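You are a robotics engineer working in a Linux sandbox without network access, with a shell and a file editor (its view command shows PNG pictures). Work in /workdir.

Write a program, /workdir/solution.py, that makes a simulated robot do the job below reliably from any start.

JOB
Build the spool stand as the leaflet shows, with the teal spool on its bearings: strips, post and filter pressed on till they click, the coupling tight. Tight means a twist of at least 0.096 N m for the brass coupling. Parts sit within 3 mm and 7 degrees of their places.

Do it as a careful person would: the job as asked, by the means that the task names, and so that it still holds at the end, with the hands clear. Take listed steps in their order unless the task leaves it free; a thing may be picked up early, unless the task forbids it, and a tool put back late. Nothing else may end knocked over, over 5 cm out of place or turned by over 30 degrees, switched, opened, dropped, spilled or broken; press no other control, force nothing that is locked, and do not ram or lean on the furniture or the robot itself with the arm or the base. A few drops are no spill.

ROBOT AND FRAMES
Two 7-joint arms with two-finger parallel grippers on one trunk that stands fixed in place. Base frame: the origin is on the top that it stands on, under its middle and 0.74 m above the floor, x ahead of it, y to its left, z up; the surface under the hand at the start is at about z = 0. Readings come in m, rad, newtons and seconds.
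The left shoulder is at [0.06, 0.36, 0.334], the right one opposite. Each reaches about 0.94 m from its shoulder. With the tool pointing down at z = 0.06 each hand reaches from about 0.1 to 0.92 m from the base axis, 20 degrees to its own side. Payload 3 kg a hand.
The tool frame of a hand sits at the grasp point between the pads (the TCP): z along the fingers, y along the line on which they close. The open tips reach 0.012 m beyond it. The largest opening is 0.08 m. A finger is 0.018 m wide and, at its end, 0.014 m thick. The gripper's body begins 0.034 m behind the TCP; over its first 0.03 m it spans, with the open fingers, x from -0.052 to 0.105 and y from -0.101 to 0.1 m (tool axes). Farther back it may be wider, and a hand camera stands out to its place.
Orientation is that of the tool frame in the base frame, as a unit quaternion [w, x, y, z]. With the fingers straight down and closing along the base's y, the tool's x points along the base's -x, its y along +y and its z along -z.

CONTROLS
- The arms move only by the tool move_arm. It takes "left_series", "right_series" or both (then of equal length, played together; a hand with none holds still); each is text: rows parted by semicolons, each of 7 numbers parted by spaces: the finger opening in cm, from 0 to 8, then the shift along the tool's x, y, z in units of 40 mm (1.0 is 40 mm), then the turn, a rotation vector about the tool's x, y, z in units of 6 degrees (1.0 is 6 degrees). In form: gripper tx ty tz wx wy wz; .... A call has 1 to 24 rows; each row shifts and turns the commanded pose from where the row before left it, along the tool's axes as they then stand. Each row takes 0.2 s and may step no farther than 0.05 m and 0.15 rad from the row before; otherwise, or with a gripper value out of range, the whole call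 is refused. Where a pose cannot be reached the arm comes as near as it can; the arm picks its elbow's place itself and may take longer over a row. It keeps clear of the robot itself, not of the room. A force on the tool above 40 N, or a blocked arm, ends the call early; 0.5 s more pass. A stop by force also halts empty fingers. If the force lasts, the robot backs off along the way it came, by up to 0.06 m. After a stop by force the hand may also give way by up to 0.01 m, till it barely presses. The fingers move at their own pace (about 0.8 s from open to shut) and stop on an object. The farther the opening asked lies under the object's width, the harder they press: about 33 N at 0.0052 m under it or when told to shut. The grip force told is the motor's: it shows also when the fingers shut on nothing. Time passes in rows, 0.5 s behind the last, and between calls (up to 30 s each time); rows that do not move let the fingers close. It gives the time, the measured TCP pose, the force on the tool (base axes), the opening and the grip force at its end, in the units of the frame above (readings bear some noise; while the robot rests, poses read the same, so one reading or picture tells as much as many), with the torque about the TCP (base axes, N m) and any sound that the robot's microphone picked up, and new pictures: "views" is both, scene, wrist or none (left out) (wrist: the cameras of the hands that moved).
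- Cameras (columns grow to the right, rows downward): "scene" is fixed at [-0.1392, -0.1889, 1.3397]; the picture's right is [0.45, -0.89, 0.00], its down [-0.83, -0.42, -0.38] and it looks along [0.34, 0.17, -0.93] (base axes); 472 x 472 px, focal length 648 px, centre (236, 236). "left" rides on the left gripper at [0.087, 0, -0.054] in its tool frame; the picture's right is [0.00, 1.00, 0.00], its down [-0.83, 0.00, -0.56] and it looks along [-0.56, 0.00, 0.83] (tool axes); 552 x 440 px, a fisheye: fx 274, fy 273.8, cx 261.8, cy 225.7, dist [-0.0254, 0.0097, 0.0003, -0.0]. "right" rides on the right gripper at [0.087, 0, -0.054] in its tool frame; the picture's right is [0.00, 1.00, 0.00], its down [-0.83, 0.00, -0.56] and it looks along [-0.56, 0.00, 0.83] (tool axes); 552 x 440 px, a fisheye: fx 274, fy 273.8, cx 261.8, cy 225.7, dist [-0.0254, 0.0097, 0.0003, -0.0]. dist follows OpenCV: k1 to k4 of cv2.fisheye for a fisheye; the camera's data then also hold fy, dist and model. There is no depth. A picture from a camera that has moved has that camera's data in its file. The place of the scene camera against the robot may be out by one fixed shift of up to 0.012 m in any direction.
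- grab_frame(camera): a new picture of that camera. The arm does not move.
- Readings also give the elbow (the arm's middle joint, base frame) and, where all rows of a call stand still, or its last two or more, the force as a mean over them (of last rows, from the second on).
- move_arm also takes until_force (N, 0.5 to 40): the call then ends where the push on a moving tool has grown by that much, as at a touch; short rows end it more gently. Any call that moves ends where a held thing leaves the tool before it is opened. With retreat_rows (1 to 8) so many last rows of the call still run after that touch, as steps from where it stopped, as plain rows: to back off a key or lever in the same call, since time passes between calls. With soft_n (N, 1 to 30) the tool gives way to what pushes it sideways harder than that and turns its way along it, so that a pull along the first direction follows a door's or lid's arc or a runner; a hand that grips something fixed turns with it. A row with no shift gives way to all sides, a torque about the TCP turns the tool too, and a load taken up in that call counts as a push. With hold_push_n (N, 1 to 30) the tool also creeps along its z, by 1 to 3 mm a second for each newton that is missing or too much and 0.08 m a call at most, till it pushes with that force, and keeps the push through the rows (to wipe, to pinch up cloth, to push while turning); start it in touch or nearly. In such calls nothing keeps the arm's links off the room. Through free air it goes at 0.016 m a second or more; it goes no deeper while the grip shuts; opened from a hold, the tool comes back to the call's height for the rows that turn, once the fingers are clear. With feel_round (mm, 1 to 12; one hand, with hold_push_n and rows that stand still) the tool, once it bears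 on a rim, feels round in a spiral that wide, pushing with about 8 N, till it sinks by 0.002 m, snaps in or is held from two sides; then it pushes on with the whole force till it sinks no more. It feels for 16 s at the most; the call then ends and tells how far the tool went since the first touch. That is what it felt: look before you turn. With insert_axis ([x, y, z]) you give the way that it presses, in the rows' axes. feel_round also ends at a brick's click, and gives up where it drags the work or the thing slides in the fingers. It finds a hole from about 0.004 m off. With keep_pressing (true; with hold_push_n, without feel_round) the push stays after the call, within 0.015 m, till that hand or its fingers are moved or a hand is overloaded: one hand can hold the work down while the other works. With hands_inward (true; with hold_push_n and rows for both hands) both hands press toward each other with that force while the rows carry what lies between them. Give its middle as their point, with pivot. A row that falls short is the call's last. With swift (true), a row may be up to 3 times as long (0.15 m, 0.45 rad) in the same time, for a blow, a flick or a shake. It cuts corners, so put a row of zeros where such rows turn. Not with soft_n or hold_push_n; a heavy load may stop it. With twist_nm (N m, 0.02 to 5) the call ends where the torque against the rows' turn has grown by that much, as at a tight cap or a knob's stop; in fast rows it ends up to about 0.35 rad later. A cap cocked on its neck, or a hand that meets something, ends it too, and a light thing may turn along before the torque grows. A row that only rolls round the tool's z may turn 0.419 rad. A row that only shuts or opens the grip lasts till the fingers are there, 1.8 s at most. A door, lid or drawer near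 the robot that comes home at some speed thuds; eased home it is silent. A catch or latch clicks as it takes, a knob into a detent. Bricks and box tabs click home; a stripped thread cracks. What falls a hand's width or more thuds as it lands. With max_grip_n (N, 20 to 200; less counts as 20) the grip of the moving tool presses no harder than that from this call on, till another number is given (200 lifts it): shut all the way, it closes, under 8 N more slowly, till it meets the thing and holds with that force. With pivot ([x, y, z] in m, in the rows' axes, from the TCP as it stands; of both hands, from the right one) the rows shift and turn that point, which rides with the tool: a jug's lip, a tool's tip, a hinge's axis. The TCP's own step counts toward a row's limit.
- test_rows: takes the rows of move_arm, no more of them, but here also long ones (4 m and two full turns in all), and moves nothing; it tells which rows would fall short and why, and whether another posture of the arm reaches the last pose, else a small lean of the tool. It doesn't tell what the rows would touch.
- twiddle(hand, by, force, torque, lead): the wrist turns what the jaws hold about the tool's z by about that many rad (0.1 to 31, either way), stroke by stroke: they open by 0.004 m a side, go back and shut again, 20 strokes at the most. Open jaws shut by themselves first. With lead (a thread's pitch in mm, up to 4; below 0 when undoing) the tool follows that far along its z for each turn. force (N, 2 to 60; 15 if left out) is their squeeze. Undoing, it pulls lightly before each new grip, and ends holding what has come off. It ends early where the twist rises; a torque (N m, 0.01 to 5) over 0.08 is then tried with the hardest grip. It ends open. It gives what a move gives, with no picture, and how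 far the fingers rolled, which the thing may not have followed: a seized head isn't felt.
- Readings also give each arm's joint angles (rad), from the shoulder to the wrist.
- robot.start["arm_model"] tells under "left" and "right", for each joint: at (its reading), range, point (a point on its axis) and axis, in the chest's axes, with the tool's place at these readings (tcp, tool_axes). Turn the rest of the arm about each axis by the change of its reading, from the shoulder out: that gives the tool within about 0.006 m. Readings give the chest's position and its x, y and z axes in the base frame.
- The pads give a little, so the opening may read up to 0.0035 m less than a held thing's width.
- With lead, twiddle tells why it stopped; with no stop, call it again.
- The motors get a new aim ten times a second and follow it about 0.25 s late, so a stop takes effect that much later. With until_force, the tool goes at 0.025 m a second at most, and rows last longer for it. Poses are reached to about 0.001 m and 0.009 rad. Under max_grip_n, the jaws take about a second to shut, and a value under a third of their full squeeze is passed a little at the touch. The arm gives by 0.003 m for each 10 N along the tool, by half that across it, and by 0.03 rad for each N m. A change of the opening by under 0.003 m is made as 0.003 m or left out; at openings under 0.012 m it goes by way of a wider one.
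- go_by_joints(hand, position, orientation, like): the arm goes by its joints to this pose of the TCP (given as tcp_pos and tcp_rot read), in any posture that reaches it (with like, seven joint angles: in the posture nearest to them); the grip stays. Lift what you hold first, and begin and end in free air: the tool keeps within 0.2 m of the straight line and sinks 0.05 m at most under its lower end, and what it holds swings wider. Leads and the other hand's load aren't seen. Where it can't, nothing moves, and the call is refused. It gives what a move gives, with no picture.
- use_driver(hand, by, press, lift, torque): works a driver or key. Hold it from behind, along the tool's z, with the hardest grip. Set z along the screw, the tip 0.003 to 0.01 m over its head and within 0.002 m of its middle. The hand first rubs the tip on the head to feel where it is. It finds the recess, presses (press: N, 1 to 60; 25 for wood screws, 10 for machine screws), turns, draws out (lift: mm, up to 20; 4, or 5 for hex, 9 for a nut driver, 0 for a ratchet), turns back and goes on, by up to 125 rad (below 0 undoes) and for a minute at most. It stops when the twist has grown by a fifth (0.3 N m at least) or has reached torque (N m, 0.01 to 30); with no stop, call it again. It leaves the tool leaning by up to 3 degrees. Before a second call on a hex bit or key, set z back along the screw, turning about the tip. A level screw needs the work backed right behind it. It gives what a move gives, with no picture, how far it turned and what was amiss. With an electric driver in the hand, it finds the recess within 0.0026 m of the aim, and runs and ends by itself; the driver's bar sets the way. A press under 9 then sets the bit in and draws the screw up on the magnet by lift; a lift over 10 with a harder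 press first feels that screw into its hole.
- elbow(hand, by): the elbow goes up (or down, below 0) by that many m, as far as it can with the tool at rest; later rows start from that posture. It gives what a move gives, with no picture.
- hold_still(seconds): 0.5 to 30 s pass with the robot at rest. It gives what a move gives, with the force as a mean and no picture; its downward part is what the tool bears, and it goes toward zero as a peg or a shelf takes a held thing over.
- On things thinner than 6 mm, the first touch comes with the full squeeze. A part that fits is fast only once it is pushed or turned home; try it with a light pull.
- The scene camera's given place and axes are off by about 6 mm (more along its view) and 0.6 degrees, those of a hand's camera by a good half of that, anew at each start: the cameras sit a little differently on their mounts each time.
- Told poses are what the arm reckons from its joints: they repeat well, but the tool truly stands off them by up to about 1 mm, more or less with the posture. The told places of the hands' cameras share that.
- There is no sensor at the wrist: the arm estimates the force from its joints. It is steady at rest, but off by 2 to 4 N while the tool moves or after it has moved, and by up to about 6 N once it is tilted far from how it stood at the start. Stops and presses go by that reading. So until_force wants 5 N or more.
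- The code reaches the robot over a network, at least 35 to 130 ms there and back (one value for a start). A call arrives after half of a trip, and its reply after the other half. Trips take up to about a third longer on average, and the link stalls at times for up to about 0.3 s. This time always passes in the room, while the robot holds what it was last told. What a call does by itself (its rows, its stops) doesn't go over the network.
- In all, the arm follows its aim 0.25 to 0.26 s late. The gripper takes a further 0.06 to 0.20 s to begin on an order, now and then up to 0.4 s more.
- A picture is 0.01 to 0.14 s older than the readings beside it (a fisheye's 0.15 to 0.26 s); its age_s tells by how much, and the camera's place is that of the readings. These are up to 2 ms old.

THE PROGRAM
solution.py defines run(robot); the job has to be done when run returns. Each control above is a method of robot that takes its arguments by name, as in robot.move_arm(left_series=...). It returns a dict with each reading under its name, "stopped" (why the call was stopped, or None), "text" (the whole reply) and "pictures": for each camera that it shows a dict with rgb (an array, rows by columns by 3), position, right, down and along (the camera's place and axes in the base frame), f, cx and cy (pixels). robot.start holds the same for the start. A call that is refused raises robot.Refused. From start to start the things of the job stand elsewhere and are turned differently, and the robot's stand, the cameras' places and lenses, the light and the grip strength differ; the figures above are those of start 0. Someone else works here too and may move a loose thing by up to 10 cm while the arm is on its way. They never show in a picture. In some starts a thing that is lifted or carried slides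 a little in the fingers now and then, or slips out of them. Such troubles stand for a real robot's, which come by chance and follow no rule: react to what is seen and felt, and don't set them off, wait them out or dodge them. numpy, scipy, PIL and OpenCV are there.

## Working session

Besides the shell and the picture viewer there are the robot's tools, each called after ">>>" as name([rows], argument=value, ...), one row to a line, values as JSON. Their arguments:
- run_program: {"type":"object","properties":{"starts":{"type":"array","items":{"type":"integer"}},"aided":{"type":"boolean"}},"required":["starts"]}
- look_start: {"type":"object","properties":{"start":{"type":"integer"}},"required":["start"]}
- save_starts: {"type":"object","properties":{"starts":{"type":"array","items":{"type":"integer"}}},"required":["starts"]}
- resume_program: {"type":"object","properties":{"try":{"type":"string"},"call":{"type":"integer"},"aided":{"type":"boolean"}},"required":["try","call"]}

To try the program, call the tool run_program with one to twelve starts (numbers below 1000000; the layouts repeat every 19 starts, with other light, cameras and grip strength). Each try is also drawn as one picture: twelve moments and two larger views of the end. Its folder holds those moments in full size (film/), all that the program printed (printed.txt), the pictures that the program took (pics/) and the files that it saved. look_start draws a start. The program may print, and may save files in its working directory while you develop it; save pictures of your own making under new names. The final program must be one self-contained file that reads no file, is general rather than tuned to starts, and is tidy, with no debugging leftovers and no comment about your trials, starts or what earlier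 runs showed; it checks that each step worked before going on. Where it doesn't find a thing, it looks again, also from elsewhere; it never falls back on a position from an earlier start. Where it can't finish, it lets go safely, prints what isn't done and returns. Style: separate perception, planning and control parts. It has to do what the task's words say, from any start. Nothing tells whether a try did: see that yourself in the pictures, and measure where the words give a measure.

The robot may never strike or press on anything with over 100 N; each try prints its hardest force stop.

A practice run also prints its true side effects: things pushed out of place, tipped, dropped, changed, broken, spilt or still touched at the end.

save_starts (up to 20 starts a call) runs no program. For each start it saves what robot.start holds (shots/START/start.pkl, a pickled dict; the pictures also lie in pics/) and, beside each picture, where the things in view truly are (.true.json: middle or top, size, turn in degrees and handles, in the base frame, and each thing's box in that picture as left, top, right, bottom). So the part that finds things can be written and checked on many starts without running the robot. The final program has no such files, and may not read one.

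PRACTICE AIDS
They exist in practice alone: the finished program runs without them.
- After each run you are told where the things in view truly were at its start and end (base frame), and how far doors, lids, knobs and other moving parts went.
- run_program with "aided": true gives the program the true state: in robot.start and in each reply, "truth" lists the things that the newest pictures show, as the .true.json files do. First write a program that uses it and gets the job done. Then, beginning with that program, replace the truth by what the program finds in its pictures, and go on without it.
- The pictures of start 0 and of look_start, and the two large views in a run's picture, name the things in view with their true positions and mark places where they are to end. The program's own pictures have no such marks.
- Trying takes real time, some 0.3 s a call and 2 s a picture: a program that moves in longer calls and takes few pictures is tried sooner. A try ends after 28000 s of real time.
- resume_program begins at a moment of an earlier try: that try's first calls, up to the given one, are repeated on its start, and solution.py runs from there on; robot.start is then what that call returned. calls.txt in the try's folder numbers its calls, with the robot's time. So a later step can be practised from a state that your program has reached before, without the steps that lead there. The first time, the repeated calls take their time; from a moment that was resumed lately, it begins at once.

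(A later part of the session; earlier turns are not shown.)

>>> run_program(starts=[0,1,2,3,4,5,6,7,8,9], aided=true)

```text
start 0: the program ran to its end; ended at 10 s after 9 calls; force stops 0; side effects: none; picture: runs/008_start0/film.png
truly, at the start (base frame, m): white stand base middle [0.216, 0.11, 0.007], turned -177.0 degrees; blue side frame middle [0.482, 0.282, 0.012], turned 23.0 degrees; blue side frame middle [0.389, -0.001, 0.012], turned -16.0 degrees; ball bearing middle [0.319, -0.193, 0.015], turned -96.0 degrees; ball bearing middle [0.36, -0.197, 0.015], turned -96.0 degrees; ball bearing middle [0.402, -0.201, 0.015], turned -96.0 degrees; ball bearing middle [0.444, -0.206, 0.015], turned -96.0 degrees; teal filament spool middle [0.448, -0.287, 0.084], turned -10.0 degrees; yellow cover strip middle [0.424, 0.133, 0.005], turned -100.0 degrees; yellow cover strip middle [0.483, 0.15, 0.005], turned -90.0 degrees; blue guide post middle [0.332, 0.192, 0.01], turned -45.0 degrees; brass coupling middle [0.311, 0.121, 0.009], turned -113.0 degrees; pink dust filter middle [0.118, 0.177, 0.011], turned -51.0 degrees; leaflet middle [0.618, 0.005, 0.133], turned -92.0 degrees; grey spool chock middle [0.448, -0.287, 0.011], turned -100.0 degrees; grey bearing holder middle [0.381, -0.199, 0.008], turned -96.0 degrees
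truly, at the end (base frame, m): white stand base middle [0.216, 0.11, 0.007], turned -177.0 degrees; blue side frame middle [0.482, 0.282, 0.012], turned 23.0 degrees; blue side frame middle [0.389, -0.001, 0.012], turned -16.0 degrees; ball bearing middle [0.319, -0.193, 0.015], turned -96.0 degrees; ball bearing middle [0.36, -0.197, 0.015], turned -96.0 degrees; ball bearing middle [0.402, -0.201, 0.015], turned -96.0 degrees; ball bearing middle [0.444, -0.206, 0.015], turned -96.0 degrees; teal filament spool middle [0.448, -0.287, 0.084], turned -10.0 degrees; yellow cover strip middle [0.424, 0.133, 0.005], turned -100.0 degrees; yellow cover strip middle [0.483, 0.15, 0.005], turned -90.0 degrees; blue guide post middle [0.332, 0.192, 0.01], turned -45.0 degrees; brass coupling middle [0.311, 0.121, 0.009], turned -113.0 degrees; pink dust filter middle [0.118, 0.177, 0.011], turned -51.0 degrees; leaflet middle [0.618, 0.005, 0.133], turned -92.0 degrees; grey bearing holder middle [0.381, -0.199, 0.008], turned -96.0 degrees; grey spool chock middle [0.448, -0.287, 0.011], turned -100.0 degrees
9.5 [-0.01  -0.278 -0.007  2.363 -0.01   1.58  -0.012] [0.518 0.122 0.194 1.927 0.307 1.508 0.63 ]

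start 1: the program ran to its end; ended at 11 s after 9 calls; force stops 0; side effects: none; picture: runs/008_start1/film.png
truly, at the start (base frame, m): white stand base middle [0.353, -0.06, 0.007], turned -106.0 degrees; blue side frame middle [0.169, 0.188, 0.012], turned 32.0 degrees; blue side frame middle [0.284, 0.354, 0.012], turned 26.0 degrees; ball bearing middle [0.194, -0.174, 0.015], turned -91.0 degrees; ball bearing middle [0.236, -0.175, 0.015], turned -91.0 degrees; ball bearing middle [0.278, -0.176, 0.015], turned -91.0 degrees; ball bearing middle [0.32, -0.177, 0.015], turned -91.0 degrees; teal filament spool middle [0.375, -0.27, 0.084], turned -13.0 degrees; yellow cover strip middle [0.422, 0.095, 0.005], turned -94.0 degrees; yellow cover strip middle [0.505, 0.147, 0.005], turned -93.0 degrees; blue guide post middle [0.522, 0.307, 0.01], turned -159.0 degrees; brass coupling middle [0.189, 0.099, 0.009], turned -80.0 degrees; pink dust filter middle [0.341, 0.202, 0.011], turned 107.0 degrees; grey spool chock middle [0.375, -0.27, 0.011], turned -103.0 degrees; leaflet middle [0.634, -0.02, 0.133], turned -90.0 degrees; blue radio module middle [0.425, -0.395, 0.007], turned -90.0 degrees
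truly, at the end (base frame, m): white stand base middle [0.353, -0.06, 0.007], turned -106.0 degrees; blue side frame middle [0.169, 0.188, 0.012], turned 32.0 degrees; blue side frame middle [0.284, 0.354, 0.012], turned 26.0 degrees; ball bearing middle [0.194, -0.174, 0.015], turned -91.0 degrees; ball bearing middle [0.236, -0.175, 0.015], turned -91.0 degrees; ball bearing middle [0.278, -0.176, 0.015], turned -91.0 degrees; ball bearing middle [0.32, -0.177, 0.015], turned -91.0 degrees; teal filament spool middle [0.375, -0.27, 0.084], turned -13.0 degrees; yellow cover strip middle [0.422, 0.095, 0.005], turned -94.0 degrees; yellow cover strip middle [0.505, 0.147, 0.005], turned -93.0 degrees; blue guide post middle [0.522, 0.307, 0.01], turned -159.0 degrees; brass coupling middle [0.189, 0.099, 0.009], turned -80.0 degrees; pink dust filter middle [0.341, 0.202, 0.011], turned 107.0 degrees; leaflet middle [0.634, -0.02, 0.133], turned -90.0 degrees; grey bearing holder middle [0.257, -0.175, 0.008], turned -91.0 degrees; grey spool chock middle [0.375, -0.27, 0.011], turned -103.0 degrees
10.7 [ 0.082 -0.272 -0.01   2.358  0.031  1.578  0.061] [0.059 0.007 0.552 2.066 0.286 1.515 0.529]

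start 2: the program ran to its end; ended at 11 s after 9 calls; force stops 0; side effects: none; picture: runs/008_start2/film.png
truly, at the start (base frame, m): white stand base middle [0.37, 0.009, 0.007], turned -80.0 degrees; blue side frame middle [0.125, -0.066, 0.012], turned 127.0 degrees; blue side frame middle [0.276, 0.196, 0.012], turned -114.0 degrees; ball bearing middle [0.343, -0.169, 0.015], turned -102.0 degrees; ball bearing middle [0.384, -0.178, 0.015], turned -102.0 degrees; ball bearing middle [0.425, -0.186, 0.015], turned -102.0 degrees; ball bearing middle [0.466, -0.195, 0.015], turned -102.0 degrees; teal filament spool middle [0.296, -0.273, 0.084], turned -3.0 degrees; yellow cover strip middle [0.371, 0.167, 0.005], turned -90.0 degrees; yellow cover strip middle [0.448, 0.175, 0.005], turned -85.0 degrees; blue guide post middle [0.586, 0.248, 0.01], turned 137.0 degrees; pink dust filter middle [0.407, 0.319, 0.011], turned -2.0 degrees; leaflet middle [0.623, -0.024, 0.133], turned -91.0 degrees; grey bearing holder middle [0.404, -0.182, 0.008], turned -102.0 degrees; blue radio module middle [0.425, -0.395, 0.007], turned -90.0 degrees; green motor driver middle [0.365, -0.395, 0.011], turned -90.0 degrees
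truly, at the end (base frame, m): white stand base middle [0.37, 0.009, 0.007], turned -80.0 degrees; blue side frame middle [0.125, -0.066, 0.012], turned 127.0 degrees; blue side frame middle [0.276, 0.196, 0.012], turned -114.0 degrees; ball bearing middle [0.343, -0.169, 0.015], turned -102.0 degrees; ball bearing middle [0.384, -0.178, 0.015], turned -102.0 degrees; ball bearing middle [0.425, -0.186, 0.015], turned -102.0 degrees; ball bearing middle [0.466, -0.195, 0.015], turned -102.0 degrees; teal filament spool middle [0.296, -0.273, 0.084], turned -3.0 degrees; yellow cover strip middle [0.371, 0.167, 0.005], turned -90.0 degrees; yellow cover strip middle [0.448, 0.175, 0.005], turned -85.0 degrees; blue guide post middle [0.586, 0.248, 0.01], turned 137.0 degrees; brass coupling middle [0.178, 0.113, 0.009], turned -134.0 degrees; pink dust filter middle [0.407, 0.319, 0.011], turned -2.0 degrees; leaflet middle [0.623, -0.024, 0.133], turned -91.0 degrees; grey bearing holder middle [0.404, -0.182, 0.008], turned -102.0 degrees; grey spool chock middle [0.296, -0.273, 0.011], turned -93.0 degrees
11.3 [-0.021 -0.274  0.086  2.358  0.051  1.581  0.045] [0.349 0.066 0.316 1.998 0.297 1.51  0.581]

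start 3: the program ran to its end; ended at 9 s after 9 calls; force stops 0; side effects: none; picture: runs/008_start3/film.png
truly, at the start (base frame, m): white stand base middle [0.329, -0.006, 0.007], turned 87.0 degrees; blue side frame middle [0.478, 0.307, 0.012], turned 112.0 degrees; blue side frame middle [0.364, 0.135, 0.012], turned -92.0 degrees; ball bearing middle [0.174, -0.125, 0.015], turned -103.0 degrees; ball bearing middle [0.215, -0.134, 0.015], turned -103.0 degrees; ball bearing middle [0.256, -0.144, 0.015], turned -103.0 degrees; ball bearing middle [0.297, -0.153, 0.015], turned -103.0 degrees; teal filament spool middle [0.353, -0.26, 0.084], turned -12.0 degrees; yellow cover strip middle [0.428, 0.135, 0.005], turned -93.0 degrees; yellow cover strip middle [0.477, 0.153, 0.005], turned -91.0 degrees; blue guide post middle [0.266, 0.341, 0.01], turned 96.0 degrees; brass coupling middle [0.238, 0.272, 0.009], turned -83.0 degrees; pink dust filter middle [0.29, 0.191, 0.011], turned -32.0 degrees; leaflet middle [0.617, -0.002, 0.133], turned -91.0 degrees; blue radio module middle [0.425, -0.395, 0.007], turned -90.0 degrees; grey spool chock middle [0.353, -0.26, 0.011], turned -102.0 degrees
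truly, at the end (base frame, m): white stand base middle [0.329, -0.006, 0.007], turned 87.0 degrees; blue side frame middle [0.478, 0.307, 0.012], turned 112.0 degrees; blue side frame middle [0.364, 0.135, 0.012], turned -92.0 degrees; ball bearing middle [0.174, -0.125, 0.015], turned -103.0 degrees; ball bearing middle [0.215, -0.134, 0.015], turned -103.0 degrees; ball bearing middle [0.256, -0.144, 0.015], turned -103.0 degrees; ball bearing middle [0.297, -0.153, 0.015], turned -103.0 degrees; teal filament spool middle [0.353, -0.26, 0.084], turned -12.0 degrees; yellow cover strip middle [0.428, 0.135, 0.005], turned -93.0 degrees; yellow cover strip middle [0.477, 0.153, 0.005], turned -91.0 degrees; blue guide post middle [0.266, 0.341, 0.01], turned 96.0 degrees; brass coupling middle [0.238, 0.272, 0.009], turned -83.0 degrees; pink dust filter middle [0.29, 0.191, 0.011], turned -32.0 degrees; leaflet middle [0.617, -0.002, 0.133], turned -91.0 degrees; grey bearing holder middle [0.236, -0.139, 0.008], turned -103.0 degrees; grey spool chock middle [0.353, -0.26, 0.011], turned -102.0 degrees
9.4 [ 0.08  -0.276 -0.01   2.363  0.028  1.578  0.061] [ 0.283 -0.026  0.295  2.101  0.281  1.522  0.494]

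start 4: the program ran to its end; ended at 9 s after 9 calls; force stops 0; side effects: none; picture: runs/008_start4/film.png
truly, at the start (base frame, m): white stand base middle [0.402, -0.024, 0.007], turned -47.0 degrees; blue side frame middle [0.184, -0.017, 0.012], turned -142.0 degrees; blue side frame middle [0.474, 0.269, 0.012], turned 7.0 degrees; ball bearing middle [0.235, -0.171, 0.015], turned -90.0 degrees; ball bearing middle [0.277, -0.171, 0.015], turned -90.0 degrees; ball bearing middle [0.319, -0.171, 0.015], turned -90.0 degrees; ball bearing middle [0.361, -0.171, 0.015], turned -90.0 degrees; teal filament spool middle [0.433, -0.259, 0.084], turned 16.0 degrees; yellow cover strip middle [0.404, 0.16, 0.005], turned -82.0 degrees; yellow cover strip middle [0.466, 0.157, 0.005], turned -90.0 degrees; blue guide post middle [0.308, 0.226, 0.01], turned -23.0 degrees; brass coupling middle [0.3, 0.369, 0.009], turned 173.0 degrees; pink dust filter middle [0.195, 0.112, 0.011], turned -5.0 degrees; grey spool chock middle [0.433, -0.259, 0.011], turned -74.0 degrees; blue radio module middle [0.425, -0.395, 0.007], turned -90.0 degrees; green motor driver middle [0.365, -0.395, 0.011], turned -90.0 degrees
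truly, at the end (base frame, m): white stand base middle [0.402, -0.024, 0.007], turned -47.0 degrees; blue side frame middle [0.184, -0.017, 0.012], turned -142.0 degrees; blue side frame middle [0.474, 0.269, 0.012], turned 7.0 degrees; ball bearing middle [0.235, -0.171, 0.015], turned -90.0 degrees; ball bearing middle [0.277, -0.171, 0.015], turned -90.0 degrees; ball bearing middle [0.319, -0.171, 0.015], turned -90.0 degrees; ball bearing middle [0.361, -0.171, 0.015], turned -90.0 degrees; teal filament spool middle [0.433, -0.259, 0.084], turned 16.0 degrees; yellow cover strip middle [0.404, 0.16, 0.005], turned -82.0 degrees; yellow cover strip middle [0.466, 0.157, 0.005], turned -90.0 degrees; blue guide post middle [0.308, 0.226, 0.01], turned -23.0 degrees; brass coupling middle [0.3, 0.369, 0.009], turned 173.0 degrees; pink dust filter middle [0.195, 0.112, 0.011], turned -5.0 degrees; grey bearing holder middle [0.298, -0.171, 0.008], turned -90.0 degrees; grey spool chock middle [0.433, -0.259, 0.011], turned -74.0 degrees; leaflet middle [0.634, -0.02, 0.133], turned -90.0 degrees
9.3 [-0.108 -0.279  0.164  2.361  0.065  1.581  0.024] [ 0.216 -0.11   0.265  2.192  0.253  1.534  0.4  ]

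start 5: the program ran to its end; ended at 12 s after 9 calls; force stops 0; side effects: none; picture: runs/008_start5/film.png
truly, at the start (base frame, m): white stand base middle [0.395, -0.046, 0.007], turned 90.0 degrees; blue side frame middle [0.301, 0.09, 0.012], turned -137.0 degrees; blue side frame middle [0.391, 0.301, 0.012], turned 57.0 degrees; ball bearing middle [0.263, -0.137, 0.015], turned -116.0 degrees; ball bearing middle [0.301, -0.155, 0.015], turned -116.0 degrees; ball bearing middle [0.339, -0.174, 0.015], turned -116.0 degrees; ball bearing middle [0.377, -0.192, 0.015], turned -116.0 degrees; teal filament spool middle [0.38, -0.283, 0.084], turned 6.0 degrees; yellow cover strip middle [0.426, 0.109, 0.005], turned -90.0 degrees; yellow cover strip middle [0.488, 0.083, 0.005], turned -86.0 degrees; blue guide post middle [0.207, 0.324, 0.01], turned -177.0 degrees; brass coupling middle [0.584, 0.279, 0.009], turned 122.0 degrees; pink dust filter middle [0.115, 0.197, 0.011], turned 176.0 degrees; grey spool chock middle [0.38, -0.283, 0.011], turned -84.0 degrees; blue radio module middle [0.425, -0.395, 0.007], turned -90.0 degrees; leaflet middle [0.634, -0.02, 0.133], turned -90.0 degrees
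truly, at the end (base frame, m): white stand base middle [0.395, -0.046, 0.007], turned 90.0 degrees; blue side frame middle [0.301, 0.09, 0.012], turned -137.0 degrees; blue side frame middle [0.391, 0.301, 0.012], turned 57.0 degrees; ball bearing middle [0.263, -0.137, 0.015], turned -116.0 degrees; ball bearing middle [0.301, -0.155, 0.015], turned -116.0 degrees; ball bearing middle [0.339, -0.174, 0.015], turned -116.0 degrees; ball bearing middle [0.377, -0.192, 0.015], turned -116.0 degrees; teal filament spool middle [0.38, -0.283, 0.084], turned 6.0 degrees; yellow cover strip middle [0.426, 0.109, 0.005], turned -90.0 degrees; yellow cover strip middle [0.488, 0.083, 0.005], turned -86.0 degrees; blue guide post middle [0.207, 0.324, 0.01], turned -177.0 degrees; brass coupling middle [0.584, 0.279, 0.009], turned 122.0 degrees; pink dust filter middle [0.115, 0.197, 0.011], turned 176.0 degrees; leaflet middle [0.634, -0.02, 0.133], turned -90.0 degrees; grey bearing holder middle [0.32, -0.164, 0.008], turned -116.0 degrees; grey spool chock middle [0.38, -0.283, 0.011], turned -84.0 degrees
11.9 [ 0.033 -0.274  0.035  2.36   0.038  1.578  0.052] [ 0.276 -0.045  0.278  2.122  0.283  1.522  0.475]

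start 6: the program ran to its end; ended at 11 s after 9 calls; force stops 0; side effects: none; picture: runs/008_start6/film.png
truly, at the start (base frame, m): white stand base middle [0.356, -0.013, 0.007], turned -99.0 degrees; blue side frame middle [0.194, 0.147, 0.012], turned -14.0 degrees; blue side frame middle [0.203, 0.346, 0.012], turned 62.0 degrees; ball bearing middle [0.371, -0.137, 0.015], turned -121.0 degrees; ball bearing middle [0.408, -0.158, 0.015], turned -121.0 degrees; ball bearing middle [0.444, -0.179, 0.015], turned -121.0 degrees; ball bearing middle [0.48, -0.201, 0.015], turned -121.0 degrees; teal filament spool middle [0.393, -0.302, 0.084], turned -27.0 degrees; yellow cover strip middle [0.42, 0.136, 0.005], turned -83.0 degrees; yellow cover strip middle [0.499, 0.065, 0.005], turned -99.0 degrees; blue guide post middle [0.339, 0.219, 0.01], turned -45.0 degrees; brass coupling middle [0.474, 0.244, 0.009], turned 49.0 degrees; pink dust filter middle [0.41, 0.248, 0.011], turned -70.0 degrees; leaflet middle [0.634, -0.02, 0.133], turned -90.0 degrees; blue radio module middle [0.425, -0.395, 0.007], turned -90.0 degrees; grey spool chock middle [0.393, -0.302, 0.011], turned -117.0 degrees
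truly, at the end (base frame, m): white stand base middle [0.356, -0.013, 0.007], turned -99.0 degrees; blue side frame middle [0.194, 0.147, 0.012], turned -14.0 degrees; blue side frame middle [0.203, 0.346, 0.012], turned 62.0 degrees; ball bearing middle [0.371, -0.137, 0.015], turned -121.0 degrees; ball bearing middle [0.408, -0.158, 0.015], turned -121.0 degrees; ball bearing middle [0.444, -0.179, 0.015], turned -121.0 degrees; ball bearing middle [0.48, -0.201, 0.015], turned -121.0 degrees; teal filament spool middle [0.393, -0.302, 0.084], turned -27.0 degrees; yellow cover strip middle [0.42, 0.136, 0.005], turned -83.0 degrees; yellow cover strip middle [0.499, 0.065, 0.005], turned -99.0 degrees; blue guide post middle [0.339, 0.219, 0.01], turned -45.0 degrees; brass coupling middle [0.474, 0.244, 0.009], turned 49.0 degrees; pink dust filter middle [0.41, 0.248, 0.011], turned -70.0 degrees; grey bearing holder middle [0.426, -0.169, 0.008], turned -121.0 degrees; leaflet middle [0.634, -0.02, 0.133], turned -90.0 degrees; grey spool chock middle [0.393, -0.302, 0.011], turned -117.0 degrees
10.9 [ 0.052 -0.276  0.017  2.36   0.037  1.578  0.056] [ 0.251 -0.096  0.248  2.178  0.262  1.531  0.421]

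start 7: the program ran to its end; ended at 12 s after 9 calls; force stops 0; side effects: none; picture: runs/008_start7/film.png
truly, at the start (base frame, m): white stand base middle [0.204, -0.043, 0.007], turned 63.0 degrees; blue side frame middle [0.146, 0.184, 0.012], turned -57.0 degrees; blue side frame middle [0.346, 0.137, 0.012], turned 99.0 degrees; ball bearing middle [0.357, -0.142, 0.015], turned -73.0 degrees; ball bearing middle [0.397, -0.13, 0.015], turned -73.0 degrees; ball bearing middle [0.437, -0.118, 0.015], turned -73.0 degrees; ball bearing middle [0.477, -0.106, 0.015], turned -73.0 degrees; teal filament spool middle [0.365, -0.248, 0.084], turned 11.0 degrees; yellow cover strip middle [0.422, 0.133, 0.005], turned -101.0 degrees; yellow cover strip middle [0.483, 0.15, 0.005], turned -90.0 degrees; blue guide post middle [0.253, 0.336, 0.01], turned -111.0 degrees; brass coupling middle [0.44, 0.291, 0.009], turned -144.0 degrees; pink dust filter middle [0.376, 0.037, 0.011], turned 122.0 degrees; leaflet middle [0.619, -0.019, 0.133], turned -89.0 degrees; grey spool chock middle [0.365, -0.248, 0.011], turned -79.0 degrees; blue radio module middle [0.425, -0.395, 0.007], turned -90.0 degrees
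truly, at the end (base frame, m): white stand base middle [0.204, -0.043, 0.007], turned 63.0 degrees; blue side frame middle [0.146, 0.184, 0.012], turned -57.0 degrees; blue side frame middle [0.346, 0.137, 0.012], turned 99.0 degrees; ball bearing middle [0.357, -0.142, 0.015], turned -73.0 degrees; ball bearing middle [0.397, -0.13, 0.015], turned -73.0 degrees; ball bearing middle [0.437, -0.118, 0.015], turned -73.0 degrees; ball bearing middle [0.477, -0.106, 0.015], turned -73.0 degrees; teal filament spool middle [0.365, -0.248, 0.084], turned 11.0 degrees; yellow cover strip middle [0.422, 0.133, 0.005], turned -101.0 degrees; yellow cover strip middle [0.483, 0.15, 0.005], turned -90.0 degrees; blue guide post middle [0.253, 0.336, 0.01], turned -111.0 degrees; brass coupling middle [0.44, 0.291, 0.009], turned -144.0 degrees; pink dust filter middle [0.376, 0.037, 0.011], turned 122.0 degrees; grey bearing holder middle [0.417, -0.124, 0.008], turned -73.0 degrees; leaflet middle [0.619, -0.019, 0.133], turned -89.0 degrees; grey spool chock middle [0.365, -0.248, 0.011], turned -79.0 degrees
11.6 [ 0.108 -0.274 -0.038  2.36   0.03   1.578  0.065] [ 0.318 -0.03   0.258  2.107  0.283  1.515  0.494]

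start 8: the program ran to its end; ended at 9 s after 9 calls; force stops 0; side effects: none; picture: runs/008_start8/film.png
truly, at the start (base frame, m): white stand base middle [0.398, 0.093, 0.007], turned -101.0 degrees; blue side frame middle [0.201, 0.249, 0.012], turned -102.0 degrees; blue side frame middle [0.157, 0.055, 0.012], turned -115.0 degrees; ball bearing middle [0.221, -0.072, 0.015], turned -82.0 degrees; ball bearing middle [0.263, -0.066, 0.015], turned -82.0 degrees; ball bearing middle [0.304, -0.061, 0.015], turned -82.0 degrees; ball bearing middle [0.346, -0.055, 0.015], turned -82.0 degrees; teal filament spool middle [0.243, -0.18, 0.084], turned 6.0 degrees; yellow cover strip middle [0.369, 0.287, 0.005], turned -60.0 degrees; yellow cover strip middle [0.443, 0.243, 0.005], turned -91.0 degrees; blue guide post middle [0.357, 0.417, 0.01], turned 149.0 degrees; brass coupling middle [0.524, 0.313, 0.009], turned 178.0 degrees; pink dust filter middle [0.541, 0.444, 0.011], turned 151.0 degrees; leaflet middle [0.62, 0.073, 0.133], turned -88.0 degrees; blue radio module middle [0.425, -0.295, 0.007], turned -90.0 degrees; grey bearing holder middle [0.284, -0.063, 0.008], turned -82.0 degrees
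truly, at the end (base frame, m): white stand base middle [0.398, 0.093, 0.007], turned -101.0 degrees; blue side frame middle [0.201, 0.249, 0.012], turned -102.0 degrees; blue side frame middle [0.157, 0.055, 0.012], turned -115.0 degrees; ball bearing middle [0.221, -0.072, 0.015], turned -82.0 degrees; ball bearing middle [0.263, -0.066, 0.015], turned -82.0 degrees; ball bearing middle [0.304, -0.061, 0.015], turned -82.0 degrees; ball bearing middle [0.346, -0.055, 0.015], turned -82.0 degrees; teal filament spool middle [0.243, -0.18, 0.084], turned 6.0 degrees; yellow cover strip middle [0.369, 0.287, 0.005], turned -60.0 degrees; yellow cover strip middle [0.443, 0.243, 0.005], turned -91.0 degrees; blue guide post middle [0.357, 0.417, 0.01], turned 149.0 degrees; brass coupling middle [0.524, 0.313, 0.009], turned 178.0 degrees; pink dust filter middle [0.541, 0.444, 0.011], turned 151.0 degrees; leaflet middle [0.62, 0.073, 0.133], turned -88.0 degrees; grey bearing holder middle [0.284, -0.063, 0.008], turned -82.0 degrees
9.0 [-0.159 -0.262 -0.005  2.349 -0.084  1.569 -0.143] [0.632 0.391 0.246 1.573 0.302 1.541 0.815]

start 9: the program ran to its end; ended at 8 s after 9 calls; force stops 0; side effects: none; picture: runs/008_start9/film.png
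truly, at the start (base frame, m): white stand base middle [0.181, 0.113, 0.007], turned -46.0 degrees; blue side frame middle [0.47, 0.411, 0.012], turned -97.0 degrees; blue side frame middle [0.388, 0.027, 0.012], turned 112.0 degrees; ball bearing middle [0.211, -0.115, 0.015], turned -91.0 degrees; ball bearing middle [0.253, -0.116, 0.015], turned -91.0 degrees; ball bearing middle [0.295, -0.117, 0.015], turned -91.0 degrees; ball bearing middle [0.337, -0.118, 0.015], turned -91.0 degrees; teal filament spool middle [0.346, -0.196, 0.084], turned 9.0 degrees; yellow cover strip middle [0.362, 0.18, 0.005], turned -109.0 degrees; yellow cover strip middle [0.437, 0.242, 0.005], turned -88.0 degrees; blue guide post middle [0.279, 0.317, 0.01], turned -92.0 degrees; brass coupling middle [0.173, 0.366, 0.009], turned 52.0 degrees; pink dust filter middle [0.294, 0.252, 0.011], turned -22.0 degrees; leaflet middle [0.573, 0.075, 0.133], turned -91.0 degrees; grey spool chock middle [0.346, -0.196, 0.011], turned -81.0 degrees; grey bearing holder middle [0.274, -0.116, 0.008], turned -91.0 degrees
truly, at the end (base frame, m): white stand base middle [0.181, 0.113, 0.007], turned -46.0 degrees; blue side frame middle [0.47, 0.411, 0.012], turned -97.0 degrees; blue side frame middle [0.388, 0.027, 0.012], turned 112.0 degrees; ball bearing middle [0.211, -0.115, 0.015], turned -91.0 degrees; ball bearing middle [0.253, -0.116, 0.015], turned -91.0 degrees; ball bearing middle [0.295, -0.117, 0.015], turned -91.0 degrees; ball bearing middle [0.337, -0.118, 0.015], turned -91.0 degrees; teal filament spool middle [0.346, -0.196, 0.084], turned 9.0 degrees; yellow cover strip middle [0.362, 0.18, 0.005], turned -109.0 degrees; yellow cover strip middle [0.437,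 0.242, 0.005], turned -88.0 degrees; blue guide post middle [0.279, 0.317, 0.01], turned -92.0 degrees; brass coupling middle [0.173, 0.366, 0.009], turned 52.0 degrees; pink dust filter middle [0.294, 0.252, 0.011], turned -22.0 degrees; leaflet middle [0.573, 0.075, 0.133], turned -91.0 degrees; grey bearing holder middle [0.274, -0.116, 0.008], turned -91.0 degrees; grey spool chock middle [0.346, -0.196, 0.011], turned -81.0 degrees
7.8 [ 0.005 -0.279  0.059  2.365  0.044  1.576  0.045] [0.487 0.161 0.251 1.883 0.307 1.508 0.66 ]
```

>>> run_program(starts=[10,11,12,13,14,15,16,17,18], aided=true)

```text
start 10: the program ran to its end; ended at 11 s after 9 calls; force stops 0; side effects: none; picture: runs/009_start10/film.png
truly, at the start (base frame, m): white stand base middle [0.199, 0.019, 0.007], turned -14.0 degrees; blue side frame middle [0.294, 0.232, 0.012], turned 4.0 degrees; blue side frame middle [0.364, -0.017, 0.012], turned 79.0 degrees; ball bearing middle [0.277, -0.155, 0.015], turned -101.0 degrees; ball bearing middle [0.318, -0.163, 0.015], turned -101.0 degrees; ball bearing middle [0.359, -0.171, 0.015], turned -101.0 degrees; ball bearing middle [0.4, -0.179, 0.015], turned -101.0 degrees; teal filament spool middle [0.404, -0.281, 0.084], turned 10.0 degrees; yellow cover strip middle [0.403, 0.19, 0.005], turned -96.0 degrees; yellow cover strip middle [0.469, 0.182, 0.005], turned -77.0 degrees; blue guide post middle [0.461, 0.035, 0.01], turned 46.0 degrees; brass coupling middle [0.44, 0.288, 0.009], turned -11.0 degrees; pink dust filter middle [0.265, 0.309, 0.011], turned -99.0 degrees; leaflet middle [0.612, 0.022, 0.133], turned -90.0 degrees; grey spool chock middle [0.404, -0.281, 0.011], turned -80.0 degrees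; blue radio module middle [0.425, -0.395, 0.007], turned -90.0 degrees
truly, at the end (base frame, m): white stand base middle [0.199, 0.019, 0.007], turned -14.0 degrees; blue side frame middle [0.294, 0.232, 0.012], turned 4.0 degrees; blue side frame middle [0.364, -0.017, 0.012], turned 79.0 degrees; ball bearing middle [0.277, -0.155, 0.015], turned -101.0 degrees; ball bearing middle [0.318, -0.163, 0.015], turned -101.0 degrees; ball bearing middle [0.359, -0.171, 0.015], turned -101.0 degrees; ball bearing middle [0.4, -0.179, 0.015], turned -101.0 degrees; teal filament spool middle [0.404, -0.281, 0.084], turned 10.0 degrees; yellow cover strip middle [0.403, 0.19, 0.005], turned -96.0 degrees; yellow cover strip middle [0.469, 0.182, 0.005], turned -77.0 degrees; blue guide post middle [0.461, 0.035, 0.01], turned 46.0 degrees; brass coupling middle [0.44, 0.288, 0.009], turned -11.0 degrees; pink dust filter middle [0.265, 0.309, 0.011], turned -99.0 degrees; leaflet middle [0.612, 0.022, 0.133], turned -90.0 degrees; grey bearing holder middle [0.338, -0.167, 0.008], turned -101.0 degrees; grey spool chock middle [0.404, -0.281, 0.011], turned -80.0 degrees
10.9 [ 0.086 -0.272 -0.016  2.356  0.03   1.58   0.065] [0.379 0.051 0.272 2.016 0.297 1.508 0.569]

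start 11: the program ran to its end; ended at 11 s after 9 calls; force stops 0; side effects: none; picture: runs/009_start11/film.png
truly, at the start (base frame, m): white stand base middle [0.302, -0.02, 0.007], turned 2.0 degrees; blue side frame middle [0.234, 0.206, 0.012], turned 104.0 degrees; blue side frame middle [0.373, 0.305, 0.012], turned -161.0 degrees; ball bearing middle [0.245, -0.172, 0.015], turned -81.0 degrees; ball bearing middle [0.286, -0.166, 0.015], turned -81.0 degrees; ball bearing middle [0.328, -0.159, 0.015], turned -81.0 degrees; ball bearing middle [0.369, -0.153, 0.015], turned -81.0 degrees; teal filament spool middle [0.34, -0.264, 0.084], turned 2.0 degrees; yellow cover strip middle [0.403, 0.123, 0.005], turned -89.0 degrees; yellow cover strip middle [0.48, 0.188, 0.005], turned -103.0 degrees; blue guide post middle [0.316, 0.16, 0.01], turned -9.0 degrees; brass coupling middle [0.478, 0.098, 0.009], turned 177.0 degrees; pink dust filter middle [0.483, 0.349, 0.011], turned 75.0 degrees; leaflet middle [0.626, 0.007, 0.133], turned -88.0 degrees; grey spool chock middle [0.34, -0.264, 0.011], turned -88.0 degrees; grey bearing holder middle [0.307, -0.163, 0.008], turned -81.0 degrees
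truly, at the end (base frame, m): white stand base middle [0.302, -0.02, 0.007], turned 2.0 degrees; blue side frame middle [0.234, 0.206, 0.012], turned 104.0 degrees; blue side frame middle [0.373, 0.305, 0.012], turned -161.0 degrees; ball bearing middle [0.245, -0.172, 0.015], turned -81.0 degrees; ball bearing middle [0.286, -0.166, 0.015], turned -81.0 degrees; ball bearing middle [0.328, -0.159, 0.015], turned -81.0 degrees; ball bearing middle [0.369, -0.153, 0.015], turned -81.0 degrees; teal filament spool middle [0.34, -0.264, 0.084], turned 2.0 degrees; yellow cover strip middle [0.403, 0.123, 0.005], turned -89.0 degrees; yellow cover strip middle [0.48, 0.188, 0.005], turned -103.0 degrees; blue guide post middle [0.316, 0.16, 0.01], turned -9.0 degrees; brass coupling middle [0.478, 0.098, 0.009], turned 177.0 degrees; pink dust filter middle [0.483, 0.349, 0.011], turned 75.0 degrees; leaflet middle [0.626, 0.007, 0.133], turned -88.0 degrees; grey bearing holder middle [0.307, -0.163, 0.008], turned -81.0 degrees; grey spool chock middle [0.34, -0.264, 0.011], turned -88.0 degrees
10.8 [ 0.056 -0.276  0.012  2.361  0.035  1.576  0.056] [0.447 0.099 0.246 1.958 0.305 1.506 0.611]

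start 12: the program ran to its end; ended at 10 s after 9 calls; force stops 0; side effects: none; picture: runs/009_start12/film.png
truly, at the start (base frame, m): white stand base middle [0.309, -0.011, 0.007], turned -92.0 degrees; blue side frame middle [0.077, 0.128, 0.012], turned -173.0 degrees; blue side frame middle [0.322, 0.292, 0.012], turned 99.0 degrees; ball bearing middle [0.226, -0.153, 0.015], turned -90.0 degrees; ball bearing middle [0.268, -0.153, 0.015], turned -90.0 degrees; ball bearing middle [0.31, -0.153, 0.015], turned -90.0 degrees; ball bearing middle [0.352, -0.152, 0.015], turned -90.0 degrees; teal filament spool middle [0.402, -0.247, 0.084], turned 6.0 degrees; yellow cover strip middle [0.413, 0.16, 0.005], turned -102.0 degrees; yellow cover strip middle [0.471, 0.153, 0.005], turned -88.0 degrees; blue guide post middle [0.404, 0.306, 0.01], turned 16.0 degrees; brass coupling middle [0.36, 0.388, 0.009], turned -175.0 degrees; pink dust filter middle [0.207, 0.116, 0.011], turned -59.0 degrees; leaflet middle [0.623, -0.049, 0.133], turned -93.0 degrees; grey spool chock middle [0.402, -0.247, 0.011], turned -84.0 degrees; blue radio module middle [0.425, -0.395, 0.007], turned -90.0 degrees
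truly, at the end (base frame, m): white stand base middle [0.309, -0.011, 0.007], turned -92.0 degrees; blue side frame middle [0.077, 0.128, 0.012], turned -173.0 degrees; blue side frame middle [0.322, 0.292, 0.012], turned 99.0 degrees; ball bearing middle [0.226, -0.153, 0.015], turned -90.0 degrees; ball bearing middle [0.268, -0.153, 0.015], turned -90.0 degrees; ball bearing middle [0.31, -0.153, 0.015], turned -90.0 degrees; ball bearing middle [0.352, -0.152, 0.015], turned -90.0 degrees; teal filament spool middle [0.402, -0.247, 0.084], turned 6.0 degrees; yellow cover strip middle [0.413, 0.16, 0.005], turned -102.0 degrees; yellow cover strip middle [0.471, 0.153, 0.005], turned -88.0 degrees; blue guide post middle [0.404, 0.306, 0.01], turned 16.0 degrees; brass coupling middle [0.36, 0.388, 0.009], turned -175.0 degrees; pink dust filter middle [0.207, 0.116, 0.011], turned -59.0 degrees; leaflet middle [0.623, -0.049, 0.133], turned -93.0 degrees; grey bearing holder middle [0.289, -0.153, 0.008], turned -90.0 degrees; grey spool chock middle [0.402, -0.247, 0.011], turned -84.0 degrees
9.5 [ 0.045 -0.278  0.023  2.365  0.038  1.576  0.052] [3.140e-01 2.000e-03 2.910e-01 2.072e+00 2.880e-01 1.517e+00 5.200e-01]

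start 13: the program ran to its end; ended at 10 s after 9 calls; force stops 0; side effects: none; picture: runs/009_start13/film.png
truly, at the start (base frame, m): white stand base middle [0.192, -0.054, 0.007], turned -102.0 degrees; blue side frame middle [0.177, 0.103, 0.012], turned 30.0 degrees; blue side frame middle [0.206, 0.339, 0.012], turned -126.0 degrees; ball bearing middle [0.15, -0.196, 0.015], turned -87.0 degrees; ball bearing middle [0.192, -0.195, 0.015], turned -87.0 degrees; ball bearing middle [0.234, -0.193, 0.015], turned -87.0 degrees; ball bearing middle [0.276, -0.191, 0.015], turned -87.0 degrees; teal filament spool middle [0.301, -0.297, 0.084], turned -22.0 degrees; yellow cover strip middle [0.355, 0.164, 0.005], turned -123.0 degrees; yellow cover strip middle [0.43, 0.134, 0.005], turned -91.0 degrees; blue guide post middle [0.413, -0.072, 0.01], turned 27.0 degrees; brass coupling middle [0.549, 0.231, 0.009], turned 77.0 degrees; pink dust filter middle [0.467, 0.255, 0.011], turned 48.0 degrees; leaflet middle [0.568, -0.013, 0.133], turned -90.0 degrees; blue radio module middle [0.375, -0.395, 0.007], turned -90.0 degrees; grey spool chock middle [0.301, -0.297, 0.011], turned -112.0 degrees
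truly, at the end (base frame, m): white stand base middle [0.192, -0.054, 0.007], turned -102.0 degrees; blue side frame middle [0.177, 0.103, 0.012], turned 30.0 degrees; blue side frame middle [0.206, 0.339, 0.012], turned -126.0 degrees; ball bearing middle [0.15, -0.196, 0.015], turned -87.0 degrees; ball bearing middle [0.192, -0.195, 0.015], turned -87.0 degrees; ball bearing middle [0.234, -0.193, 0.015], turned -87.0 degrees; ball bearing middle [0.276, -0.191, 0.015], turned -87.0 degrees; teal filament spool middle [0.301, -0.297, 0.084], turned -22.0 degrees; yellow cover strip middle [0.355, 0.164, 0.005], turned -123.0 degrees; yellow cover strip middle [0.43, 0.134, 0.005], turned -91.0 degrees; blue guide post middle [0.413, -0.072, 0.01], turned 27.0 degrees; brass coupling middle [0.549, 0.231, 0.009], turned 77.0 degrees; pink dust filter middle [0.467, 0.255, 0.011], turned 48.0 degrees; leaflet middle [0.568, -0.013, 0.133], turned -90.0 degrees; grey bearing holder middle [0.213, -0.194, 0.008], turned -87.0 degrees; grey spool chock middle [0.301, -0.297, 0.011], turned -112.0 degrees
9.4 [-0.01  -0.276  0.073  2.361  0.047  1.578  0.042] [ 0.264 -0.084  0.257  2.164  0.267  1.525  0.436]

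start 14: the program ran to its end; ended at 10 s after 9 calls; force stops 0; side effects: none; picture: runs/009_start14/film.png
truly, at the start (base frame, m): white stand base middle [0.368, -0.011, 0.007], turned 100.0 degrees; blue side frame middle [0.192, -0.069, 0.012], turned -64.0 degrees; blue side frame middle [0.228, 0.293, 0.012], turned -174.0 degrees; ball bearing middle [0.247, -0.189, 0.015], turned -87.0 degrees; ball bearing middle [0.289, -0.187, 0.015], turned -87.0 degrees; ball bearing middle [0.331, -0.185, 0.015], turned -87.0 degrees; ball bearing middle [0.373, -0.183, 0.015], turned -87.0 degrees; teal filament spool middle [0.319, -0.277, 0.084], turned 4.0 degrees; yellow cover strip middle [0.337, 0.14, 0.005], turned -68.0 degrees; yellow cover strip middle [0.414, 0.142, 0.005], turned -90.0 degrees; blue guide post middle [0.387, 0.297, 0.01], turned -166.0 degrees; brass coupling middle [0.457, 0.313, 0.009], turned 132.0 degrees; pink dust filter middle [0.204, 0.129, 0.011], turned 121.0 degrees; leaflet middle [0.622, -0.036, 0.133], turned -90.0 degrees; blue radio module middle [0.425, -0.395, 0.007], turned -90.0 degrees; green motor driver middle [0.365, -0.395, 0.011], turned -90.0 degrees
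truly, at the end (base frame, m): white stand base middle [0.368, -0.011, 0.007], turned 100.0 degrees; blue side frame middle [0.192, -0.069, 0.012], turned -64.0 degrees; blue side frame middle [0.228, 0.293, 0.012], turned -174.0 degrees; ball bearing middle [0.247, -0.189, 0.015], turned -87.0 degrees; ball bearing middle [0.289, -0.187, 0.015], turned -87.0 degrees; ball bearing middle [0.331, -0.185, 0.015], turned -87.0 degrees; ball bearing middle [0.373, -0.183, 0.015], turned -87.0 degrees; teal filament spool middle [0.319, -0.277, 0.084], turned 4.0 degrees; yellow cover strip middle [0.337, 0.14, 0.005], turned -68.0 degrees; yellow cover strip middle [0.414, 0.142, 0.005], turned -90.0 degrees; blue guide post middle [0.387, 0.297, 0.01], turned -166.0 degrees; brass coupling middle [0.457, 0.313, 0.009], turned 132.0 degrees; pink dust filter middle [0.204, 0.129, 0.011], turned 121.0 degrees; leaflet middle [0.622, -0.036, 0.133], turned -90.0 degrees; grey bearing holder middle [0.31, -0.186, 0.008], turned -87.0 degrees; grey spool chock middle [0.319, -0.277, 0.011], turned -86.0 degrees
9.4 [ 0.164 -0.278 -0.091  2.361  0.017  1.578  0.082] [ 0.286 -0.044  0.279  2.121  0.281  1.517  0.482]

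start 15: the program ran to its end; ended at 12 s after 9 calls; force stops 0; side effects: none; picture: runs/009_start15/film.png
truly, at the start (base frame, m): white stand base middle [0.246, 0.004, 0.007], turned 96.0 degrees; blue side frame middle [0.435, -0.091, 0.012], turned -44.0 degrees; blue side frame middle [0.308, 0.157, 0.012], turned -87.0 degrees; ball bearing middle [0.189, -0.129, 0.015], turned -73.0 degrees; ball bearing middle [0.229, -0.117, 0.015], turned -73.0 degrees; ball bearing middle [0.27, -0.105, 0.015], turned -73.0 degrees; ball bearing middle [0.31, -0.093, 0.015], turned -73.0 degrees; teal filament spool middle [0.333, -0.261, 0.084], turned -10.0 degrees; yellow cover strip middle [0.381, 0.131, 0.005], turned -88.0 degrees; yellow cover strip middle [0.467, 0.1, 0.005], turned -76.0 degrees; blue guide post middle [0.238, 0.302, 0.01], turned -96.0 degrees; brass coupling middle [0.461, 0.241, 0.009], turned 46.0 degrees; pink dust filter middle [0.23, 0.144, 0.011], turned 8.0 degrees; leaflet middle [0.62, -0.055, 0.133], turned -91.0 degrees; blue radio module middle [0.425, -0.395, 0.007], turned -90.0 degrees; green motor driver middle [0.415, -0.45, 0.011], turned -90.0 degrees
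truly, at the end (base frame, m): white stand base middle [0.246, 0.004, 0.007], turned 96.0 degrees; blue side frame middle [0.435, -0.091, 0.012], turned -44.0 degrees; blue side frame middle [0.308, 0.157, 0.012], turned -87.0 degrees; ball bearing middle [0.189, -0.129, 0.015], turned -73.0 degrees; ball bearing middle [0.229, -0.117, 0.015], turned -73.0 degrees; ball bearing middle [0.27, -0.105, 0.015], turned -73.0 degrees; ball bearing middle [0.31, -0.093, 0.015], turned -73.0 degrees; teal filament spool middle [0.333, -0.261, 0.084], turned -10.0 degrees; yellow cover strip middle [0.381, 0.131, 0.005], turned -88.0 degrees; yellow cover strip middle [0.467, 0.1, 0.005], turned -76.0 degrees; blue guide post middle [0.238, 0.302, 0.01], turned -96.0 degrees; brass coupling middle [0.461, 0.241, 0.009], turned 46.0 degrees; pink dust filter middle [0.23, 0.144, 0.011], turned 8.0 degrees; leaflet middle [0.62, -0.055, 0.133], turned -91.0 degrees; grey bearing holder middle [0.249, -0.111, 0.008], turned -73.0 degrees; grey spool chock middle [0.333, -0.261, 0.011], turned -100.0 degrees
11.7 [ 0.058 -0.276  0.01   2.363  0.037  1.576  0.058] [ 0.279 -0.03   0.295  2.107  0.281  1.518  0.49 ]

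start 16: the program ran to its end; ended at 11 s after 9 calls; force stops 0; side effects: none; picture: runs/009_start16/film.png
truly, at the start (base frame, m): white stand base middle [0.352, -0.026, 0.007], turned 84.0 degrees; blue side frame middle [0.378, 0.378, 0.012], turned -152.0 degrees; blue side frame middle [0.188, 0.149, 0.012], turned -72.0 degrees; ball bearing middle [0.337, -0.188, 0.015], turned -60.0 degrees; ball bearing middle [0.374, -0.168, 0.015], turned -60.0 degrees; ball bearing middle [0.41, -0.147, 0.015], turned -60.0 degrees; ball bearing middle [0.447, -0.126, 0.015], turned -60.0 degrees; teal filament spool middle [0.338, -0.278, 0.084], turned -9.0 degrees; yellow cover strip middle [0.428, 0.141, 0.005], turned -102.0 degrees; yellow cover strip middle [0.483, 0.15, 0.005], turned -90.0 degrees; blue guide post middle [0.297, 0.158, 0.01], turned -113.0 degrees; brass coupling middle [0.462, 0.294, 0.009], turned 77.0 degrees; pink dust filter middle [0.511, 0.327, 0.011], turned -37.0 degrees; leaflet middle [0.615, -0.025, 0.133], turned -92.0 degrees; grey bearing holder middle [0.392, -0.157, 0.008], turned -60.0 degrees; blue radio module middle [0.425, -0.395, 0.007], turned -90.0 degrees
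truly, at the end (base frame, m): white stand base middle [0.352, -0.026, 0.007], turned 84.0 degrees; blue side frame middle [0.378, 0.378, 0.012], turned -152.0 degrees; blue side frame middle [0.188, 0.149, 0.012], turned -72.0 degrees; ball bearing middle [0.337, -0.188, 0.015], turned -60.0 degrees; ball bearing middle [0.374, -0.168, 0.015], turned -60.0 degrees; ball bearing middle [0.41, -0.147, 0.015], turned -60.0 degrees; ball bearing middle [0.447, -0.126, 0.015], turned -60.0 degrees; teal filament spool middle [0.338, -0.278, 0.084], turned -9.0 degrees; yellow cover strip middle [0.428, 0.141, 0.005], turned -102.0 degrees; yellow cover strip middle [0.483, 0.15, 0.005], turned -90.0 degrees; blue guide post middle [0.297, 0.158, 0.01], turned -113.0 degrees; brass coupling middle [0.462, 0.294, 0.009], turned 77.0 degrees; pink dust filter middle [0.511, 0.327, 0.011], turned -37.0 degrees; leaflet middle [0.615, -0.025, 0.133], turned -92.0 degrees; grey bearing holder middle [0.392, -0.157, 0.008], turned -60.0 degrees; grey spool chock middle [0.338, -0.278, 0.011], turned -99.0 degrees
10.7 [ 0.052 -0.272  0.014  2.358  0.038  1.58   0.054] [0.323 0.007 0.291 2.066 0.286 1.51  0.531]

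start 17: the program ran to its end; ended at 9 s after 9 calls; force stops 0; side effects: none; picture: runs/009_start17/film.png
truly, at the start (base frame, m): white stand base middle [0.336, 0.353, 0.007], turned 102.0 degrees; blue side frame middle [0.217, 0.5, 0.012], turned 6.0 degrees; blue side frame middle [0.352, 0.504, 0.012], turned -86.0 degrees; ball bearing middle [0.227, 0.215, 0.015], turned -92.0 degrees; ball bearing middle [0.269, 0.214, 0.015], turned -92.0 degrees; ball bearing middle [0.311, 0.213, 0.015], turned -92.0 degrees; ball bearing middle [0.353, 0.211, 0.015], turned -92.0 degrees; teal filament spool middle [0.386, 0.109, 0.084], turned -15.0 degrees; yellow cover strip middle [0.421, 0.514, 0.005], turned -94.0 degrees; yellow cover strip middle [0.477, 0.52, 0.005], turned -85.0 degrees; blue guide post middle [0.529, 0.686, 0.01], turned -166.0 degrees; brass coupling middle [0.176, 0.301, 0.009], turned -136.0 degrees; pink dust filter middle [0.17, 0.702, 0.011], turned -75.0 degrees; leaflet middle [0.626, 0.409, 0.133], turned -89.0 degrees; blue radio module middle [0.425, 0.005, 0.007], turned -90.0 degrees; leaflet middle [0.634, -0.22, 0.133], turned -90.0 degrees
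truly, at the end (base frame, m): white stand base middle [0.336, 0.353, 0.007], turned 102.0 degrees; blue side frame middle [0.217, 0.5, 0.012], turned 6.0 degrees; blue side frame middle [0.352, 0.504, 0.012], turned -86.0 degrees; ball bearing middle [0.227, 0.215, 0.015], turned -92.0 degrees; ball bearing middle [0.269, 0.214, 0.015], turned -92.0 degrees; ball bearing middle [0.311, 0.213, 0.015], turned -92.0 degrees; ball bearing middle [0.353, 0.211, 0.015], turned -92.0 degrees; teal filament spool middle [0.386, 0.109, 0.084], turned -15.0 degrees; yellow cover strip middle [0.421, 0.514, 0.005], turned -94.0 degrees; yellow cover strip middle [0.477, 0.52, 0.005], turned -85.0 degrees; blue guide post middle [0.529, 0.686, 0.01], turned -166.0 degrees; brass coupling middle [0.176, 0.301, 0.009], turned -136.0 degrees; pink dust filter middle [0.17, 0.702, 0.011], turned -75.0 degrees; grey spool chock middle [0.386, 0.109, 0.011], turned -105.0 degrees; grey bearing holder middle [0.29, 0.213, 0.008], turned -92.0 degrees; leaflet middle [0.626, 0.409, 0.133], turned -89.0 degrees
9.2 [-0.323 -0.211  0.007  2.3   -0.154  1.553 -0.278] [0.721 0.599 0.264 1.262 0.274 1.609 0.932]

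start 18: the program ran to its end; ended at 11 s after 9 calls; force stops 0; side effects: none; picture: runs/009_start18/film.png
truly, at the start (base frame, m): white stand base middle [0.37, -0.053, 0.007], turned -92.0 degrees; blue side frame middle [0.182, 0.065, 0.012], turned 106.0 degrees; blue side frame middle [0.359, 0.179, 0.012], turned 83.0 degrees; ball bearing middle [0.368, -0.167, 0.015], turned -85.0 degrees; ball bearing middle [0.41, -0.163, 0.015], turned -85.0 degrees; ball bearing middle [0.452, -0.159, 0.015], turned -85.0 degrees; ball bearing middle [0.494, -0.155, 0.015], turned -85.0 degrees; teal filament spool middle [0.432, -0.3, 0.084], turned 12.0 degrees; yellow cover strip middle [0.436, 0.198, 0.005], turned -91.0 degrees; yellow cover strip middle [0.484, 0.119, 0.005], turned -87.0 degrees; blue guide post middle [0.351, 0.3, 0.01], turned -11.0 degrees; brass coupling middle [0.491, 0.304, 0.009], turned 77.0 degrees; pink dust filter middle [0.327, 0.053, 0.011], turned -67.0 degrees; grey spool chock middle [0.432, -0.3, 0.011], turned -78.0 degrees; blue radio module middle [0.425, -0.395, 0.007], turned -90.0 degrees; green motor driver middle [0.365, -0.395, 0.011], turned -90.0 degrees
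truly, at the end (base frame, m): white stand base middle [0.37, -0.053, 0.007], turned -92.0 degrees; blue side frame middle [0.182, 0.065, 0.012], turned 106.0 degrees; blue side frame middle [0.359, 0.179, 0.012], turned 83.0 degrees; ball bearing middle [0.368, -0.167, 0.015], turned -85.0 degrees; ball bearing middle [0.41, -0.163, 0.015], turned -85.0 degrees; ball bearing middle [0.452, -0.159, 0.015], turned -85.0 degrees; ball bearing middle [0.494, -0.155, 0.015], turned -85.0 degrees; teal filament spool middle [0.432, -0.3, 0.084], turned 12.0 degrees; yellow cover strip middle [0.436, 0.198, 0.005], turned -91.0 degrees; yellow cover strip middle [0.484, 0.119, 0.005], turned -87.0 degrees; blue guide post middle [0.351, 0.3, 0.01], turned -11.0 degrees; brass coupling middle [0.491, 0.304, 0.009], turned 77.0 degrees; pink dust filter middle [0.327, 0.053, 0.011], turned -67.0 degrees; grey bearing holder middle [0.431, -0.161, 0.008], turned -85.0 degrees; leaflet middle [0.628, 0.018, 0.133], turned -89.0 degrees; grey spool chock middle [0.432, -0.3, 0.011], turned -78.0 degrees
11.3 [ 0.147 -0.276 -0.073  2.36   0.019  1.576  0.075] [ 0.218 -0.101  0.274  2.182  0.26   1.531  0.412]
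```

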